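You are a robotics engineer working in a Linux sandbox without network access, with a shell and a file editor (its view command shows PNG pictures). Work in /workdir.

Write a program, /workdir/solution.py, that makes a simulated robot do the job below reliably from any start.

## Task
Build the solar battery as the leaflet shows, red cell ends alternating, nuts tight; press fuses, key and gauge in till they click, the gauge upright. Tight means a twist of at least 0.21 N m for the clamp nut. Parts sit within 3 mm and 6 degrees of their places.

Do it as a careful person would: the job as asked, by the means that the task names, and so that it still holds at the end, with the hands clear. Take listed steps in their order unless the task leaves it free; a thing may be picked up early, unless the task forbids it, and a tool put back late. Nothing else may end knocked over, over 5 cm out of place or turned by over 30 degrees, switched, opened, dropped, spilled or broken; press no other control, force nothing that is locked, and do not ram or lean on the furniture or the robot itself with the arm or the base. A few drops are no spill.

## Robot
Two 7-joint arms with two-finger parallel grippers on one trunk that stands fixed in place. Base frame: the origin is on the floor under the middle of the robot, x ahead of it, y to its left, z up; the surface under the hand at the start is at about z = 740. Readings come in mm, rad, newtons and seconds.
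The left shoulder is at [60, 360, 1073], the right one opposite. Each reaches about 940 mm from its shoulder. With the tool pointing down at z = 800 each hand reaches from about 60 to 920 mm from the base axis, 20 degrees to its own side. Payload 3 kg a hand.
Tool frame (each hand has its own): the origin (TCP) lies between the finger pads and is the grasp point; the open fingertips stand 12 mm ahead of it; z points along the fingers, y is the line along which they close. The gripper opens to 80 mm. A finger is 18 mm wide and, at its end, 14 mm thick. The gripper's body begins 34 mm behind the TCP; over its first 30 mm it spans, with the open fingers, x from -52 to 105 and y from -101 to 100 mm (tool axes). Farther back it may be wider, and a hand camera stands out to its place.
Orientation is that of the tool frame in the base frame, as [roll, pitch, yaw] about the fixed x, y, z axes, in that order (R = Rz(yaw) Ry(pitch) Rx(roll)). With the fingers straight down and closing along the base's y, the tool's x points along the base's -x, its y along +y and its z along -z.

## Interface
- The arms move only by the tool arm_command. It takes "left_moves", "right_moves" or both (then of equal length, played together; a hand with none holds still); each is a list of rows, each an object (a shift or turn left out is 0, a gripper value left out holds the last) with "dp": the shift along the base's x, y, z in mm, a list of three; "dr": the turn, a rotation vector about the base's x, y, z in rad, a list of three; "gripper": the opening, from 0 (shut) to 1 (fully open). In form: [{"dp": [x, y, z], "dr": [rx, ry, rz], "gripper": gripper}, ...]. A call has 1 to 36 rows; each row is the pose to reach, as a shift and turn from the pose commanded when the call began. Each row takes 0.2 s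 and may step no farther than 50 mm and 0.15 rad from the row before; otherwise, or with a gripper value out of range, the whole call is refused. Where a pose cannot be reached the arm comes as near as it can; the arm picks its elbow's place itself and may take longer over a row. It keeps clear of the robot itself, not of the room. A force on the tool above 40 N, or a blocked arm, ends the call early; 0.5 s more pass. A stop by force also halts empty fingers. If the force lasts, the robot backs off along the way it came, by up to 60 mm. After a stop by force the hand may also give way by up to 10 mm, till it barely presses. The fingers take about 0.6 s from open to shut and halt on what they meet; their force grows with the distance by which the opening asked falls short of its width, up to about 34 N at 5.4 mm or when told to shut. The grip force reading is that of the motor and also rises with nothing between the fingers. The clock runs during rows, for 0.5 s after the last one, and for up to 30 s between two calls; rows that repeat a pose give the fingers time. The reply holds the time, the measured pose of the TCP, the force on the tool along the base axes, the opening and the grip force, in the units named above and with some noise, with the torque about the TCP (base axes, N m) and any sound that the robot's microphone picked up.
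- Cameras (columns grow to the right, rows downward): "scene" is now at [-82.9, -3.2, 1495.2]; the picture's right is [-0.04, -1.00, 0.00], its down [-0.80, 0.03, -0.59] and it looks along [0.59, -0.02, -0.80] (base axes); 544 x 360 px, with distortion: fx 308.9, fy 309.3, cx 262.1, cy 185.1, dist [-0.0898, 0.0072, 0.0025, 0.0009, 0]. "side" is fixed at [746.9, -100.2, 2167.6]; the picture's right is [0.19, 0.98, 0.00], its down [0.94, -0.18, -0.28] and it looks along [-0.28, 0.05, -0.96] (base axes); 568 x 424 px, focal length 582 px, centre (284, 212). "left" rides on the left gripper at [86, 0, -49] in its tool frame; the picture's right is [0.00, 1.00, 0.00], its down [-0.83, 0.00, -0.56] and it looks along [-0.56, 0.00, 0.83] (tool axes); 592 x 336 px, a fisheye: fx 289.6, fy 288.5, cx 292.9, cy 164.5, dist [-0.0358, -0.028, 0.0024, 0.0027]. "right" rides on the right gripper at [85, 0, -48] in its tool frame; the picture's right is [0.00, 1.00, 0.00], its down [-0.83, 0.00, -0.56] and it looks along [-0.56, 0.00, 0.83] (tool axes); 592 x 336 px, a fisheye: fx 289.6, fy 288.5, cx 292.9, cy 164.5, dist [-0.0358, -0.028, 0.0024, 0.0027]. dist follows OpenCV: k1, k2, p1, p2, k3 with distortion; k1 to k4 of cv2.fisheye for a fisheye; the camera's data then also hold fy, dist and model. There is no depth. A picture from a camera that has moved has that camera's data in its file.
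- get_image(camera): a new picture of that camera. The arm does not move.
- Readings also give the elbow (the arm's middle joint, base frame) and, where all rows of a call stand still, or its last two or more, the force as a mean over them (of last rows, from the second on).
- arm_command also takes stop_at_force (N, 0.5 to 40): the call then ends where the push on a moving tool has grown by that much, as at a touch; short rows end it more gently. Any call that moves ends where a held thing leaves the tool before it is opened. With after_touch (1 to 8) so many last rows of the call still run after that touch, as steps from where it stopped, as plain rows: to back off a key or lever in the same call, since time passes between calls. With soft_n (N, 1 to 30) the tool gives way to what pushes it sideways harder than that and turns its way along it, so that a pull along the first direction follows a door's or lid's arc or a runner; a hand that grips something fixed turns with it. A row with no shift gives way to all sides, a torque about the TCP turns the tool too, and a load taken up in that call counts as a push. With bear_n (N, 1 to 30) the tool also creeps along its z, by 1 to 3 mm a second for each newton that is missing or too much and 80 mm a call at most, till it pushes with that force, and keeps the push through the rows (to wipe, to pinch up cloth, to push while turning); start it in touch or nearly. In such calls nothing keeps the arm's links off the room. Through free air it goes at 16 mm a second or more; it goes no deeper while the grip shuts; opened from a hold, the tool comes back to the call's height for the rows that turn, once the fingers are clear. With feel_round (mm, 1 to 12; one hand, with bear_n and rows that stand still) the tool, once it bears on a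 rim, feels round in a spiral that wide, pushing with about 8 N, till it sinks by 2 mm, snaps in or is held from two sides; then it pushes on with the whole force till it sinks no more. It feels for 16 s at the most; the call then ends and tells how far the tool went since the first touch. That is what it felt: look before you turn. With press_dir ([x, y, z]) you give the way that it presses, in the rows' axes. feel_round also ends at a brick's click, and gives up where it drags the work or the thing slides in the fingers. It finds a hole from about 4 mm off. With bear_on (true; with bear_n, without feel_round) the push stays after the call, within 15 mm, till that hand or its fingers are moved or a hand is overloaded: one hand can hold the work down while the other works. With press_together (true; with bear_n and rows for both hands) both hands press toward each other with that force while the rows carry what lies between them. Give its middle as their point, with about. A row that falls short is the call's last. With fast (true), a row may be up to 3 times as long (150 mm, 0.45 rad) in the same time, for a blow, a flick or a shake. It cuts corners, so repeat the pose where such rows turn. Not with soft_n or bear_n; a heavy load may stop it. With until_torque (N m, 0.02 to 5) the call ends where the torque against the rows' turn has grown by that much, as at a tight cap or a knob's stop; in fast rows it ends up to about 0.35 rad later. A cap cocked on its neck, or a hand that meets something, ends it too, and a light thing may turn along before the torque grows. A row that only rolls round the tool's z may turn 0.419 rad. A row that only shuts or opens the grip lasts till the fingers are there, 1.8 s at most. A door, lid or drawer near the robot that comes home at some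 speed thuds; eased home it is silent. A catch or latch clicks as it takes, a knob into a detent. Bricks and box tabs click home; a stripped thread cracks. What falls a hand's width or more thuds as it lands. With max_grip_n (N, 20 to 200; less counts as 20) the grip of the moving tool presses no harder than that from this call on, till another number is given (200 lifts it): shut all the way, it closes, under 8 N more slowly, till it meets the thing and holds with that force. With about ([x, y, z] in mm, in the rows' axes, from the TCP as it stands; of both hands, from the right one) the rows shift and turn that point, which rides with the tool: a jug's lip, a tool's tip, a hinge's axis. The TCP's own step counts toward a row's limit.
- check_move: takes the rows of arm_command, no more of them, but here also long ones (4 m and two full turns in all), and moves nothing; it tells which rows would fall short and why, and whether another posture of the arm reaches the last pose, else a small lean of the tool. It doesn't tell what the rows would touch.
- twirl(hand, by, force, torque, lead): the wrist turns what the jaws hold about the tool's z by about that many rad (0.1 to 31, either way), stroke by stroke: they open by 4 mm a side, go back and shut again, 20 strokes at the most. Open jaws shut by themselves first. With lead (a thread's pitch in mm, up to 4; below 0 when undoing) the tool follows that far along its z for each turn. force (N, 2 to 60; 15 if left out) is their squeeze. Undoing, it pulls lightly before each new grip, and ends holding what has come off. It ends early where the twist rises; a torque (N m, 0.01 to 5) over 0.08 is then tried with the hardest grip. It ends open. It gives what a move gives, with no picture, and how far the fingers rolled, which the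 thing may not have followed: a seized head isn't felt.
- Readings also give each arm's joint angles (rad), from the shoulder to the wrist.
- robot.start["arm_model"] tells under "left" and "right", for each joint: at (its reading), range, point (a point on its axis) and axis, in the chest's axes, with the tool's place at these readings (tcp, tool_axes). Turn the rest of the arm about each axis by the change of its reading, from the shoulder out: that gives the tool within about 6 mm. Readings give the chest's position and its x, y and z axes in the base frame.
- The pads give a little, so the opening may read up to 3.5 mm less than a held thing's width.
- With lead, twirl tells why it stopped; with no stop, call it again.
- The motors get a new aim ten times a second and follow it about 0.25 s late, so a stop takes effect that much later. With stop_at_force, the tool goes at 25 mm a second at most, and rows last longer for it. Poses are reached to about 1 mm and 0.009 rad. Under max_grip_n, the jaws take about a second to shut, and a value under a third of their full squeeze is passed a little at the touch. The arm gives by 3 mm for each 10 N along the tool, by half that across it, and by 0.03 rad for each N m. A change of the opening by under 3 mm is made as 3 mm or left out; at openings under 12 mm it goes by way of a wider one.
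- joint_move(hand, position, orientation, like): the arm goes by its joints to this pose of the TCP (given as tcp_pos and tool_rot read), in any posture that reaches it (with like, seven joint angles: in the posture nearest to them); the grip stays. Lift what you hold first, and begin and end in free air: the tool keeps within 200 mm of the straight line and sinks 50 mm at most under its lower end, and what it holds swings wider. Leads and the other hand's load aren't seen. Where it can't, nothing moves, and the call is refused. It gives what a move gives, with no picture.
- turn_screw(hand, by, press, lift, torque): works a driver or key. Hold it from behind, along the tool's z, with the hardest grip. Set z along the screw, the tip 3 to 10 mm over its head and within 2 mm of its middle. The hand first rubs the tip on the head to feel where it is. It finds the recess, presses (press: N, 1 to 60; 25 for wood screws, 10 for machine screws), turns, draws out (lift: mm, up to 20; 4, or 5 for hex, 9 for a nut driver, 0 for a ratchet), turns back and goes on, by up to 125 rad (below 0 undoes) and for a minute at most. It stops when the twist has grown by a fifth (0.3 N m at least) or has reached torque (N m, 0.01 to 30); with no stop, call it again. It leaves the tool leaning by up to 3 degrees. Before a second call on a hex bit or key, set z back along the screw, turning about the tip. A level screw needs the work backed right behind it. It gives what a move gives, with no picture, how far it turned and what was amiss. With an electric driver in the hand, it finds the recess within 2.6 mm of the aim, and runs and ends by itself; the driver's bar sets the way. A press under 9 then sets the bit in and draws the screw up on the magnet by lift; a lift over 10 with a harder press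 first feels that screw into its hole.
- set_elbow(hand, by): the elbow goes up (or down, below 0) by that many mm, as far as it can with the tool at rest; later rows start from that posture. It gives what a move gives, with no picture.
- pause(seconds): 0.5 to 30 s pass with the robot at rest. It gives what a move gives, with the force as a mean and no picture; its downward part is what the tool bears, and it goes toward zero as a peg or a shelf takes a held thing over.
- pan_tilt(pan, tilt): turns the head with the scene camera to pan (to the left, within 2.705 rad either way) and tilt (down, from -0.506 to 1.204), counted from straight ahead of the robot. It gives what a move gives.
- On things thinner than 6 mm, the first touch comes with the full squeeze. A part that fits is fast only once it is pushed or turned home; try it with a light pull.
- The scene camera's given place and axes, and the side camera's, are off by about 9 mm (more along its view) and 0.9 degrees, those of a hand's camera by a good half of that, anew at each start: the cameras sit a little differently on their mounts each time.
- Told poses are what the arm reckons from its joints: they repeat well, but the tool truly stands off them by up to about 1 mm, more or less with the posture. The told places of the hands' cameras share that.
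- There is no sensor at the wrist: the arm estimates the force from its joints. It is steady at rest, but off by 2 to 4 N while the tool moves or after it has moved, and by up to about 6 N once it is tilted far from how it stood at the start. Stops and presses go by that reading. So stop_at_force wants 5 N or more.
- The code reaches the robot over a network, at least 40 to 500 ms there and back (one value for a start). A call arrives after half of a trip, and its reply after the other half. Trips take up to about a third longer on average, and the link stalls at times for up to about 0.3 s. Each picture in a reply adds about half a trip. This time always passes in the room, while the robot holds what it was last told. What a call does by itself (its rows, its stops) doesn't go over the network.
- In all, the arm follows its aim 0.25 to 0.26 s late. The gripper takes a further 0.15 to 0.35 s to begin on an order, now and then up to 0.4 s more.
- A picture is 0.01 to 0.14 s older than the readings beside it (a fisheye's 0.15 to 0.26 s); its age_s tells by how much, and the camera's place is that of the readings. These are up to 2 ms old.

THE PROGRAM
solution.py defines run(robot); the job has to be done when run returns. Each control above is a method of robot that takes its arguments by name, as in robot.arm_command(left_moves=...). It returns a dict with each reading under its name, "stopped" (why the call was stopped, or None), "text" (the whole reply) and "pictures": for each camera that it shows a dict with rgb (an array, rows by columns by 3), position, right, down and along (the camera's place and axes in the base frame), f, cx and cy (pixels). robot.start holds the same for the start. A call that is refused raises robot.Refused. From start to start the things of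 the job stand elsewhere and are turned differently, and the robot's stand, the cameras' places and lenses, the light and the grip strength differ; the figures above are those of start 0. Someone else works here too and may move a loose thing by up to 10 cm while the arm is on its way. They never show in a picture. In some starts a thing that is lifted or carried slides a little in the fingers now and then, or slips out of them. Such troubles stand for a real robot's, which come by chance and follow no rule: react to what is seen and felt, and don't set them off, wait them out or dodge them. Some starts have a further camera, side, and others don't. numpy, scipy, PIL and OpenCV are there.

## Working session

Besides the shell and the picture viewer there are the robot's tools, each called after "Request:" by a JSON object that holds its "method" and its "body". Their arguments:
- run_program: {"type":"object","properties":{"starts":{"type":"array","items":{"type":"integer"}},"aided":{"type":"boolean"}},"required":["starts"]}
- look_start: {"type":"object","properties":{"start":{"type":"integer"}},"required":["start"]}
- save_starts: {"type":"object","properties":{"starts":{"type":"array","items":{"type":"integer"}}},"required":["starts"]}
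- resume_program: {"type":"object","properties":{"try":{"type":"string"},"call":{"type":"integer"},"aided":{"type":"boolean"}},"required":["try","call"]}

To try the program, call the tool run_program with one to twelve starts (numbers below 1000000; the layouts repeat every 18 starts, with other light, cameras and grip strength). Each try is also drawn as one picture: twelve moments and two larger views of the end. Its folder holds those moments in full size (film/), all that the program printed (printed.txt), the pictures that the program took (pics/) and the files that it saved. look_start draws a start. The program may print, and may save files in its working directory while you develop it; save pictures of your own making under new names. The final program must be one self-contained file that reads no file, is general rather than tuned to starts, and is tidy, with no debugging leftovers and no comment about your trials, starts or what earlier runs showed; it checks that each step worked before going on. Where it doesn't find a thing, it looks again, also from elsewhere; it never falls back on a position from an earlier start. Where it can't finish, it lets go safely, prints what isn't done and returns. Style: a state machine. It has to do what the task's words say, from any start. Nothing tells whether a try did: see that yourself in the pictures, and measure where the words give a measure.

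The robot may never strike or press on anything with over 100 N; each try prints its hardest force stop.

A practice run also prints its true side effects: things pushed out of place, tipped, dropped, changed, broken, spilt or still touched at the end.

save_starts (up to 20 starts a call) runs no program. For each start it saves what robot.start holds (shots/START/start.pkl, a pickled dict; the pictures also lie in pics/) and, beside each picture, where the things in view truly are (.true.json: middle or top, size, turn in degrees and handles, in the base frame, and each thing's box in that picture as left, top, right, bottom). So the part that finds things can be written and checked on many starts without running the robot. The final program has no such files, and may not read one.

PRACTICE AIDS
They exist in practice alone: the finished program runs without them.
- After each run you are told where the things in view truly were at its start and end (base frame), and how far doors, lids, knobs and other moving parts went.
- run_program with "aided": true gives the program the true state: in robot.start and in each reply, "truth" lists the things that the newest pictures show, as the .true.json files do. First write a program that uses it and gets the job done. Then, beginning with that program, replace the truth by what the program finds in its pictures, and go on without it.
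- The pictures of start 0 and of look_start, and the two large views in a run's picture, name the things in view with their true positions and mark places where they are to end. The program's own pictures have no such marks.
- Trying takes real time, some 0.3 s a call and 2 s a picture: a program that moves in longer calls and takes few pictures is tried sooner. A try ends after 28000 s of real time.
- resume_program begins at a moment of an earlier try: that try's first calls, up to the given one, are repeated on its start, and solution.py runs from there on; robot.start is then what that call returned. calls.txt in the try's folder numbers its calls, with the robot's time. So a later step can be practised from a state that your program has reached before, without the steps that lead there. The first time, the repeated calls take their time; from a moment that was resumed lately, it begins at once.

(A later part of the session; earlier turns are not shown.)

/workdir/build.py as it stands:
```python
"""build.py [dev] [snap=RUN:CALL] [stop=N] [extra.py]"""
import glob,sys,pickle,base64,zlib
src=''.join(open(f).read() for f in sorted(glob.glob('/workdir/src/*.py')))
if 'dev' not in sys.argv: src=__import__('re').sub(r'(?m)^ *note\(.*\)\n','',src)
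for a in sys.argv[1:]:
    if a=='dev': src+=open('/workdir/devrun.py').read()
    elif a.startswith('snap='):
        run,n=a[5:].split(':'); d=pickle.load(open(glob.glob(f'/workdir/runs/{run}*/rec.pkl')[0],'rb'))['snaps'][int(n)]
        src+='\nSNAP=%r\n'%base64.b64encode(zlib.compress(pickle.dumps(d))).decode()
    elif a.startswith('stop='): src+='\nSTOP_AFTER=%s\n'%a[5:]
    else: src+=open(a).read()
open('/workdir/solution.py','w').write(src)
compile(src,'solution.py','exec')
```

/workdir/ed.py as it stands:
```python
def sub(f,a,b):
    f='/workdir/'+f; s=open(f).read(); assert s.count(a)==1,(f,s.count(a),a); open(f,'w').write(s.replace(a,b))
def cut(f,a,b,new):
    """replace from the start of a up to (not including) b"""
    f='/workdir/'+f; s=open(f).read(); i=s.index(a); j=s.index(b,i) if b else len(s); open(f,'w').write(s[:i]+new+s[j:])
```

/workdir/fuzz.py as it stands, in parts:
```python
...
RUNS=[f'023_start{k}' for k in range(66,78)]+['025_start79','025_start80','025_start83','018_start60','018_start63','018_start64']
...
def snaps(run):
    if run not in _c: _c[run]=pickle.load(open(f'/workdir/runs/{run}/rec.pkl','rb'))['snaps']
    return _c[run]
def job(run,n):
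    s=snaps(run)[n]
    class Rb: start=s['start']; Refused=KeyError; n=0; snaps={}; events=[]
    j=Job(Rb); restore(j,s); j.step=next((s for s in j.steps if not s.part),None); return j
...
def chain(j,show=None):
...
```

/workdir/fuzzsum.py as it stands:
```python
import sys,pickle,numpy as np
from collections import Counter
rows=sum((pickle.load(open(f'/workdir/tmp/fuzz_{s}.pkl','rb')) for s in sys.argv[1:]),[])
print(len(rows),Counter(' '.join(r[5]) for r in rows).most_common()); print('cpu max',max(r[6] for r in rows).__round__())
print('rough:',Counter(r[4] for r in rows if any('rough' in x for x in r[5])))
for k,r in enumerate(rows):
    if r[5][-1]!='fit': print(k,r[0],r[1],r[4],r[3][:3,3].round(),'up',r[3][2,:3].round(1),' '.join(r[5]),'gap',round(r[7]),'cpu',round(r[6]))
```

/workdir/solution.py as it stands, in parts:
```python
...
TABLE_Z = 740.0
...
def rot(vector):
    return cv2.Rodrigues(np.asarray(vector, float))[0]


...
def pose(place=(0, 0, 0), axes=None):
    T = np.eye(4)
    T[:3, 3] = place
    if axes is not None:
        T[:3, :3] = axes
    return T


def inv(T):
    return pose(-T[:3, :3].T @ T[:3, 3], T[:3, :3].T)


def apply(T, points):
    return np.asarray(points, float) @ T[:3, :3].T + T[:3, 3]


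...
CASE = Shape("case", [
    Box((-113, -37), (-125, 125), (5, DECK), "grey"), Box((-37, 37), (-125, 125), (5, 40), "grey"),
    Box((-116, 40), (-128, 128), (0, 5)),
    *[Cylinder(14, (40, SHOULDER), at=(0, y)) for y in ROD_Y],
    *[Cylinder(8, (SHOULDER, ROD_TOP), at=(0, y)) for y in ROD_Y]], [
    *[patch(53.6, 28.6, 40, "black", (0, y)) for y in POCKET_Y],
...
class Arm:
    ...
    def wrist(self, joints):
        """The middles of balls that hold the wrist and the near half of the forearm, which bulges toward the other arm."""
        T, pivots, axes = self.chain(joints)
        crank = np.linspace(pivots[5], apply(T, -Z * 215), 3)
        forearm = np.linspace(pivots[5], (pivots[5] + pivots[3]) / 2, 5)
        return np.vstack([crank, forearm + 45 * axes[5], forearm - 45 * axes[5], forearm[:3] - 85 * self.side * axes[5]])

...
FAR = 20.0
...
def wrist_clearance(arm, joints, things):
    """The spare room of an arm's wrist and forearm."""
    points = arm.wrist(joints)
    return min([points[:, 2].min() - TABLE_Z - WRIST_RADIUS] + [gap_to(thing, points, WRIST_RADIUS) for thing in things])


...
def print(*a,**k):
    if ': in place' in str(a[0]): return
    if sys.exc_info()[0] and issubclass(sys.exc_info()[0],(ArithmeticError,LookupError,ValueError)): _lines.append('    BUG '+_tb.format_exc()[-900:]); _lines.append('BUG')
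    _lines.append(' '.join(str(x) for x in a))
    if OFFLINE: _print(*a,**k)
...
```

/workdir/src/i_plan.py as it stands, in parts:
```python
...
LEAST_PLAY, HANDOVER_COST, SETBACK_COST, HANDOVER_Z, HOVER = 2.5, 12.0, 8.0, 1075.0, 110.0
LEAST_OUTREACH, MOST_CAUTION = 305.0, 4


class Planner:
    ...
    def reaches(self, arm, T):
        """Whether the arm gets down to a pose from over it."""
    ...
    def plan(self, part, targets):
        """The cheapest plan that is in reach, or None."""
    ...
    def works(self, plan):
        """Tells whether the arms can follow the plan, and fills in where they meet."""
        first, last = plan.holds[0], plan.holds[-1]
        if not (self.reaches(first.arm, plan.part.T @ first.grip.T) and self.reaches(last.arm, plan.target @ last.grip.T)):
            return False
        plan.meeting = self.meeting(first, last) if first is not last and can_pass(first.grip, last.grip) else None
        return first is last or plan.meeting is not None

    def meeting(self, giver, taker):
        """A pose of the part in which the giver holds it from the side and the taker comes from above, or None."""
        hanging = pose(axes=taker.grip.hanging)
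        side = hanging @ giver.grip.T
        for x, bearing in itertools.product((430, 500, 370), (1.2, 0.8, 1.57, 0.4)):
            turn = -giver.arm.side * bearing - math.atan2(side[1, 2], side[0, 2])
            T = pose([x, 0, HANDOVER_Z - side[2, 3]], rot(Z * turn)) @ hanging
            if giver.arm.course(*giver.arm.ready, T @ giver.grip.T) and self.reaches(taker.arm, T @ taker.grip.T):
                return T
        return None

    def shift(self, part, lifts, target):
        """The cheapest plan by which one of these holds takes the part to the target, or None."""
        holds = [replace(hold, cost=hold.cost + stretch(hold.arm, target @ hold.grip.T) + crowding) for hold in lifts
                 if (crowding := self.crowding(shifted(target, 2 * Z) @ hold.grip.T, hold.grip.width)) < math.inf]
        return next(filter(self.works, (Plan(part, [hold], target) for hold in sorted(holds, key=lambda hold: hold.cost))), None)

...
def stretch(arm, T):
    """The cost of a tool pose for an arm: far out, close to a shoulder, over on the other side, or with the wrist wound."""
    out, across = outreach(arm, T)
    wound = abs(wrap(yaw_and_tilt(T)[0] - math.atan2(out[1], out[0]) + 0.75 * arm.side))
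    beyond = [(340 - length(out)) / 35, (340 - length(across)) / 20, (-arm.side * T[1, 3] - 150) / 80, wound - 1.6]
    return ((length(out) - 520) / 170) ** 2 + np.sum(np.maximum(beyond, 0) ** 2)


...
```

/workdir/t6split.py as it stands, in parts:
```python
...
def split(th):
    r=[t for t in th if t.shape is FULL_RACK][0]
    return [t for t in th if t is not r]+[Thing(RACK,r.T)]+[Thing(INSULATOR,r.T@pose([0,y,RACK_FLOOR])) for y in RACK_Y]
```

```bash
cd /workdir && export OMP_NUM_THREADS=1 OPENBLAS_NUM_THREADS=1; cp old/solution_run041.py solution.py; python3 - <<'E'
from ed import *
sub('src/i_plan.py','''LEAST_OUTREACH, MOST_CAUTION = 305.0, 4
''','''LEAST_OUTREACH, MOST_CAUTION = 305.0, 4
MEETING_SPOTS = [(-20, 250), (-60, 200), (-110, 100), (-110, 0), (-180, 0)]
''')
sub('src/i_plan.py','''        plan.meeting = self.meeting(first, last) if first''','''        plan.meeting = self.meeting(plan.part, first, last) if first''')
cut('src/i_plan.py','''    def meeting(self, giver, taker):''','''    def shift(self''','''    def meeting(self, part, giver, taker):
        """A pose of the part in which the giver holds it from the side and the taker comes from above, or None.

        It is best beside the case, on the part's side: what falls there is far from the table's edge and from the pockets.
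        """
        case = next(thing.T for thing in self.things if thing.shape is CASE)
        hanging, toward = pose(axes=taker.grip.hanging), apply(inv(case), part.middle)[1]
        side = hanging @ giver.grip.T
        for (x, y), bearing in itertools.product(MEETING_SPOTS, (1.2, 0.8, 1.57, 0.4)):
            turn = -giver.arm.side * bearing - math.atan2(side[1, 2], side[0, 2])
            T = pose(apply(case, [x, math.copysign(y, toward), HANDOVER_Z - TABLE_Z - side[2, 3]]), rot(Z * turn)) @ hanging
            if stretch(taker.arm, T @ taker.grip.T) < 5 and self.reaches(taker.arm, T @ taker.grip.T):
                course = giver.arm.course(*giver.arm.ready, T @ giver.grip.T)
                if course and wrist_clearance(giver.arm, course[1], self.things) >= FAR:
                    return T
        return None

''')
E
cat > t78.py <<'E'
"""meeting places on all layouts"""
from fuzz import *
for run in RUNS[int(sys.argv[1])::2]:
    j=job(run,min(snaps(run))); out=[]; t0=time.process_time()
    for j.step in [s for s in j.steps if not s.part][:5]:
        last=[]; r=chain(j,last.append)
        if r[-1]!='fit': out.append('FAIL '+j.step.shape.name); break
        for p in last:
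            if p.meeting is None: out.append('-'); continue
            g,t=p.holds; G=p.meeting@g.grip.T; T=p.meeting@t.grip.T; q=g.arm.course(*g.arm.ready,G)[1]
            out.append(f"{g.arm.name[0]}{apply(inv(j.case.T),p.meeting[:3,3])[:2].round().astype(int).tolist()} b{math.atan2(G[1,2],G[0,2]):.1f} up{G[2,2]:.1f} s{stretch(t.arm,T):.1f} w{g.arm.wrist(q)[:,2].min()-62:.0f} q4 {q[3]:.1f}")
        p=last[-1]; p.part.T,p.part.fitted,j.step.part=p.target,True,p.part
    print(int(run.split('start')[1])%18,j.case.T[:2,3].round(),' | '.join(out),round(time.process_time()-t0),flush=True)
E
(python3 t78.py 0 > tmp/c1.txt 2>&1 &); python3 t78.py 1 > tmp/c2.txt 2>&1; sleep 15; cat tmp/c1.txt tmp/c2.txt | sort -n
```

```text
0 [520.   0.] r[-110, -100] b1.2 up0.3 s0.6 w950 q4 2.8 | r[-60, -200] b1.2 up0.1 s1.4 w981 q4 2.8 | - | r[-60, -200] b1.2 up0.3 s1.4 w949 q4 2.8 | r[-60, -200] b1.2 up0.3 s1.4 w945 q4 2.8 | - 5
1 [619.  -1.] r[-110, -100] b1.6 up0.3 s1.2 w950 q4 2.4 | - | r[-110, -100] b1.2 up0.3 s0.5 w950 q4 2.6 | r[-110, -100] b1.2 up0.3 s0.5 w950 q4 2.6 | r[-110, -100] b1.2 up0.3 s0.5 w946 q4 2.6 | - 6
2 [569. -51.] l[-20, -250] b-1.6 up0.4 s0.6 w919 q4 1.6 | - | l[-60, 200] b-1.2 up0.3 s0.9 w950 q4 2.7 | - | l[-60, 200] b-1.2 up0.3 s0.9 w950 q4 2.7 | r[-110, -100] b1.2 up0.5 s0.6 w910 q4 2.7 | - 10
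3 [569.  99.] r[-60, -200] b1.6 up0.3 s1.2 w949 q4 2.4 | - | r[-20, -250] b1.2 up0.1 s1.2 w981 q4 2.5 | - | r[-20, -250] b1.2 up0.1 s1.2 w981 q4 2.5 | r[-20, -250] b1.2 up0.3 s1.2 w946 q4 2.5 | - 8
4 [620. 149.] r[-110, -100] b1.2 up0.0 s0.9 w1013 q4 2.4 | r[-20, -250] b1.2 up0.3 s1.2 w950 q4 2.3 | - | r[-20, -250] b1.2 up0.3 s1.2 w950 q4 2.3 | - | - | r[-20, -250] b1.2 up0.3 s1.2 w946 q4 2.3 | - 7
5 [570. 150.] r[-20, -250] b1.2 up0.0 s0.7 w1013 q4 2.5 | r[-20, -250] b1.2 up0.3 s0.8 w950 q4 2.4 | - | r[-20, -250] b1.2 up0.3 s0.8 w950 q4 2.4 | r[-20, -250] b1.2 up0.3 s0.8 w946 q4 2.4 | - 5
6 [570.  -0.] r[-110, -100] b1.2 up0.3 s1.0 w949 q4 2.7 | r[-60, -200] b1.2 up0.3 s1.8 w949 q4 2.6 | - | r[-60, -200] b1.2 up0.1 s1.8 w981 q4 2.7 | - | r[-60, -200] b1.2 up0.3 s1.8 w945 q4 2.6 | - 7
7 [520.  -2.] l[-20, -250] b-1.2 up0.0 s0.5 w1014 q4 1.9 | - | l[-20, -250] b-1.6 up0.3 s0.2 w950 q4 1.9 | r[-60, -200] b1.2 up0.3 s1.4 w950 q4 2.8 | - | r[-60, -200] b1.2 up0.3 s1.4 w946 q4 2.8 | - 9
8 [569. 150.] r[-60, -200] b1.2 up0.3 s1.0 w949 q4 2.5 | - | l[-20, -250] b-1.2 up0.1 s0.0 w981 q4 2.2 | r[-20, 250] b1.6 up0.1 s0.0 w981 q4 1.1 | r[-20, -250] b1.2 up0.3 s0.8 w946 q4 2.4 | - 7
10 [620. 150.] r[-110, 0] b1.2 up0.0 s0.6 w1012 q4 2.1 | r[-20, -250] b1.2 up0.3 s1.2 w949 q4 2.3 | r[-20, -250] b1.2 up0.3 s1.2 w949 q4 2.3 | r[-20, -250] b1.2 up0.3 s1.2 w945 q4 2.3 | - 3
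11 [520. 150.] l[-20, -250] b-1.2 up0.3 s0.0 w949 q4 2.4 | - | r[-20, -250] b1.6 up0.1 s0.5 w980 q4 2.5 | - | r[-20, -250] b1.6 up0.1 s0.5 w980 q4 2.5 | - | l[-20, -250] b-1.2 up0.3 s0.0 w945 q4 2.4 | - 8
12 [620. -50.] r[-110, -100] b1.2 up0.1 s0.7 w981 q4 2.7 | r[-110, -100] b1.2 up0.3 s0.9 w949 q4 2.6 | r[-110, -100] b1.2 up0.3 s0.9 w949 q4 2.6 | - | r[-110, -100] b1.2 up0.3 s0.9 w945 q4 2.6 | - 7
13 [520.   0.] r[-20, -250] b1.6 up0.1 s3.0 w980 q4 2.4 | r[-60, -200] b1.2 up0.1 s1.4 w981 q4 2.8 | l[-20, -250] b-1.6 up0.1 s0.2 w980 q4 1.9 | - | r[-60, -200] b1.2 up0.3 s1.4 w945 q4 2.8 | - 5
14 [620. 100.] r[-110, -100] b1.2 up0.3 s0.7 w950 q4 2.4 | - | r[-60, -200] b1.2 up0.1 s0.9 w981 q4 2.4 | - | l[-20, -250] b-1.2 up0.3 s0.1 w950 q4 2.0 | - | r[-60, -200] b1.2 up0.3 s0.9 w946 q4 2.4 | - 12
15 [519. -51.] r[-110, -100] b1.2 up0.4 s1.0 w919 q4 2.9 | - | r[-110, -100] b1.2 up0.3 s0.3 w949 q4 2.9 | - | l[-20, -250] b-1.6 up0.4 s0.2 w919 q4 1.7 | r[-110, -100] b1.2 up0.3 s0.3 w945 q4 2.9 | - 9
16 [670.  50.] l[-20, -250] b-1.2 up-0.1 s0.4 w1045 q4 1.6 | r[-110, -100] b1.2 up0.1 s0.6 w981 q4 2.3 | l[-20, -250] b-1.2 up0.3 s0.3 w949 q4 1.7 | r[-110, -100] b1.2 up0.3 s0.6 w946 q4 2.3 | - 5
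17 [520.   1.] r[-110, -100] b1.6 up0.4 s0.5 w919 q4 2.7 | r[-60, -200] b1.6 up0.1 s1.4 w980 q4 2.6 | l[-20, -250] b-1.6 up0.1 s0.1 w980 q4 1.9 | l[-20, -250] b-1.6 up0.3 s0.1 w945 q4 1.9 | - 4
```

```bash
cd /workdir && export OMP_NUM_THREADS=1 OPENBLAS_NUM_THREADS=1; python3 - <<'E'
from ed import *
sub('src/i_plan.py','''            if stretch(taker.arm, T @ taker.grip.T) < 5 and self.reaches(taker.arm, T @ taker.grip.T):
                course = giver.arm.course(*giver.arm.ready, T @ giver.grip.T)
''','''            giving, taking = T @ giver.grip.T, T @ taker.grip.T
            if max(stretch(giver.arm, giving), stretch(taker.arm, taking)) < 5 and self.reaches(taker.arm, taking):
                course = giver.arm.course(*giver.arm.ready, giving)
''')
E
sed -i 's/s{stretch(t.arm,T):.1f}/s{stretch(g.arm,G):.1f},{stretch(t.arm,T):.1f}/; s/ w{g.arm.wrist(q)\[:,2\].min()-62:.0f}//' t78.py; (python3 t78.py 0 > tmp/c1.txt 2>&1 &); python3 t78.py 1 > tmp/c2.txt 2>&1; sleep 15; cat tmp/c1.txt tmp/c2.txt | sort -n | sed 's/ | -//g'; (python3 t72.py 3 400 > tmp/c1.txt 2>&1 &); python3 fuzz.py 71 400 fallen; sleep 20; wc -l tmp/c1.txt; grep FAIL tmp/c1.txt | grep -v "FAIL 11 cell"; python3 fuzzsum.py 71 | tail -12
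```

```text
0 [520.   0.] r[-110, -100] b1.2 up0.3 s4.3,0.6 q4 2.8 | r[-60, -200] b1.2 up0.1 s1.4,1.4 q4 2.8 | r[-60, -200] b1.2 up0.3 s1.4,1.4 q4 2.8 | r[-60, -200] b1.2 up0.3 s1.3,1.4 q4 2.8 4
1 [619.  -1.] r[-110, -100] b1.6 up0.3 s0.2,1.2 q4 2.4 | r[-110, -100] b1.2 up0.3 s0.6,0.5 q4 2.6 | r[-110, -100] b1.2 up0.3 s0.6,0.5 q4 2.6 | r[-110, -100] b1.2 up0.3 s0.6,0.5 q4 2.6 5
2 [569. -51.] l[-20, -250] b-1.6 up0.4 s3.9,0.6 q4 1.6 | l[-60, 200] b-1.2 up0.3 s0.7,0.9 q4 2.7 | l[-60, 200] b-1.2 up0.3 s0.7,0.9 q4 2.7 | r[-110, -100] b1.2 up0.5 s1.2,0.6 q4 2.7 9
3 [569.  99.] r[-60, -200] b1.6 up0.3 s0.2,1.2 q4 2.4 | r[-20, -250] b1.2 up0.1 s0.4,1.2 q4 2.5 | r[-20, -250] b1.2 up0.1 s0.4,1.2 q4 2.5 | r[-20, -250] b1.2 up0.3 s0.4,1.2 q4 2.5 7
4 [620. 149.] r[-110, -100] b1.2 up0.0 s0.3,0.9 q4 2.4 | r[-20, -250] b1.2 up0.3 s0.1,1.2 q4 2.3 | r[-20, -250] b1.2 up0.3 s0.1,1.2 q4 2.3 | r[-20, -250] b1.2 up0.3 s0.1,1.2 q4 2.3 7
5 [570. 150.] r[-20, -250] b1.2 up0.0 s1.9,0.7 q4 2.5 | r[-20, -250] b1.2 up0.3 s0.3,0.8 q4 2.4 | r[-20, -250] b1.2 up0.3 s0.3,0.8 q4 2.4 | r[-20, -250] b1.2 up0.3 s0.3,0.8 q4 2.4 5
6 [570.  -0.] r[-110, -100] b1.2 up0.3 s1.2,1.0 q4 2.7 | r[-60, -200] b1.2 up0.3 s0.7,1.8 q4 2.6 | r[-60, -200] b1.2 up0.1 s0.7,1.8 q4 2.7 | r[-60, -200] b1.2 up0.3 s0.7,1.8 q4 2.6 7
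7 [520.  -2.] l[-20, -250] b-1.2 up0.0 s1.4,0.5 q4 1.9 | l[-20, -250] b-1.6 up0.3 s1.5,0.2 q4 1.9 | r[-60, -200] b1.2 up0.3 s1.4,1.4 q4 2.8 | r[-60, -200] b1.2 up0.3 s1.3,1.4 q4 2.8 8
8 [569. 150.] r[-60, -200] b1.2 up0.3 s0.5,1.0 q4 2.5 | l[-20, -250] b-1.2 up0.1 s0.0,0.0 q4 2.2 | r[-110, 100] b1.6 up0.1 s1.3,0.4 q4 2.0 | r[-20, -250] b1.2 up0.3 s0.3,0.8 q4 2.4 7
9 [520.  -0.] r[-20, -250] b1.2 up-0.3 s0.7,2.7 q4 2.7 | r[-60, -200] b1.2 up0.1 s1.4,1.4 q4 2.8 | l[-20, -250] b-1.6 up0.4 s1.5,0.2 q4 1.9 | r[-60, -200] b1.2 up0.5 s1.2,1.4 q4 2.8 6
10 [620. 150.] r[-110, 0] b1.2 up0.0 s0.0,0.6 q4 2.1 | r[-20, -250] b1.2 up0.3 s0.1,1.2 q4 2.3 | r[-20, -250] b1.2 up0.3 s0.1,1.2 q4 2.3 | r[-20, -250] b1.2 up0.3 s0.1,1.2 q4 2.3 3
11 [520. 150.] l[-20, -250] b-1.2 up0.3 s2.0,0.0 q4 2.4 | r[-20, -250] b1.6 up0.1 s0.2,0.5 q4 2.5 | r[-20, -250] b1.6 up0.1 s0.2,0.5 q4 2.5 | l[-20, -250] b-1.2 up0.3 s0.1,0.0 q4 2.4 8
12 [620. -50.] r[-110, -100] b1.2 up0.1 s2.0,0.7 q4 2.7 | r[-110, -100] b1.2 up0.3 s0.7,0.9 q4 2.6 | r[-110, -100] b1.2 up0.3 s0.7,0.9 q4 2.6 | r[-110, -100] b1.2 up0.3 s0.7,0.9 q4 2.6 7
13 [520.   0.] r[-20, -250] b1.6 up0.1 s0.2,3.0 q4 2.4 | r[-60, -200] b1.2 up0.1 s1.4,1.4 q4 2.8 | l[-20, -250] b-1.6 up0.1 s1.5,0.2 q4 1.9 | r[-60, -200] b1.2 up0.3 s1.3,1.4 q4 2.8 4
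14 [620. 100.] r[-110, -100] b1.2 up0.3 s0.4,0.7 q4 2.4 | r[-60, -200] b1.2 up0.1 s0.3,0.9 q4 2.4 | l[-20, -250] b-1.2 up0.3 s0.1,0.1 q4 2.0 | r[-60, -200] b1.2 up0.3 s0.2,0.9 q4 2.4 11
15 [519. -51.] r[-110, -100] b1.2 up0.4 s4.8,1.0 q4 2.9 | r[-110, -100] b1.6 up0.3 s1.0,0.4 q4 2.7 | l[-20, -250] b-1.6 up0.4 s3.6,0.2 q4 1.7 | r[-110, -100] b1.6 up0.3 s1.0,0.4 q4 2.7 8
16 [670.  50.] l[-20, -250] b-1.2 up-0.1 s0.7,0.4 q4 1.6 | r[-110, -100] b1.2 up0.1 s0.2,0.6 q4 2.3 | l[-20, -250] b-1.2 up0.3 s0.7,0.3 q4 1.7 | r[-110, -100] b1.2 up0.3 s0.2,0.6 q4 2.3 4
17 [520.   1.] r[-110, -100] b1.6 up0.4 s0.9,0.5 q4 2.7 | r[-60, -200] b1.6 up0.1 s0.5,1.4 q4 2.6 | l[-20, -250] b-1.6 up0.1 s1.5,0.1 q4 1.9 | l[-20, -250] b-1.6 up0.3 s1.6,0.1 q4 1.9 4
23 tmp/c1.txt
236 [('fit', 158), ('own fit', 50), ('own own fit', 14), ('rough fit', 7), ('own own own fit', 2), ('rough own fit', 1), ('*own rough fit', 1), ('*own own fit', 1), ('rough own own fit', 1), ('drag rough own fit', 1)]
cpu max 25
rough: Counter({'link': 4, 'red terminal': 2, 'gauge': 1, 'insulating plate': 1, 'blue fuse': 1, 'cell': 1, 'key': 1})
```

```bash
cd /workdir && export OMP_NUM_THREADS=1 OPENBLAS_NUM_THREADS=1; python3 build.py dev && timeout 500 python3 smoke.py 0 8 2>&1 | grep -v '^@' | tail -8
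```

```text
      [33] arm_command: heard: snap
      [91] arm_command: heard: snap
      [130] arm_command: heard: snap
      [171] arm_command: heard: snap
      [197] arm_command: heard: snap
the battery is built
calls 554 cpu 48 done 20 troubles []
start 8 calls 357 rows 2693
```

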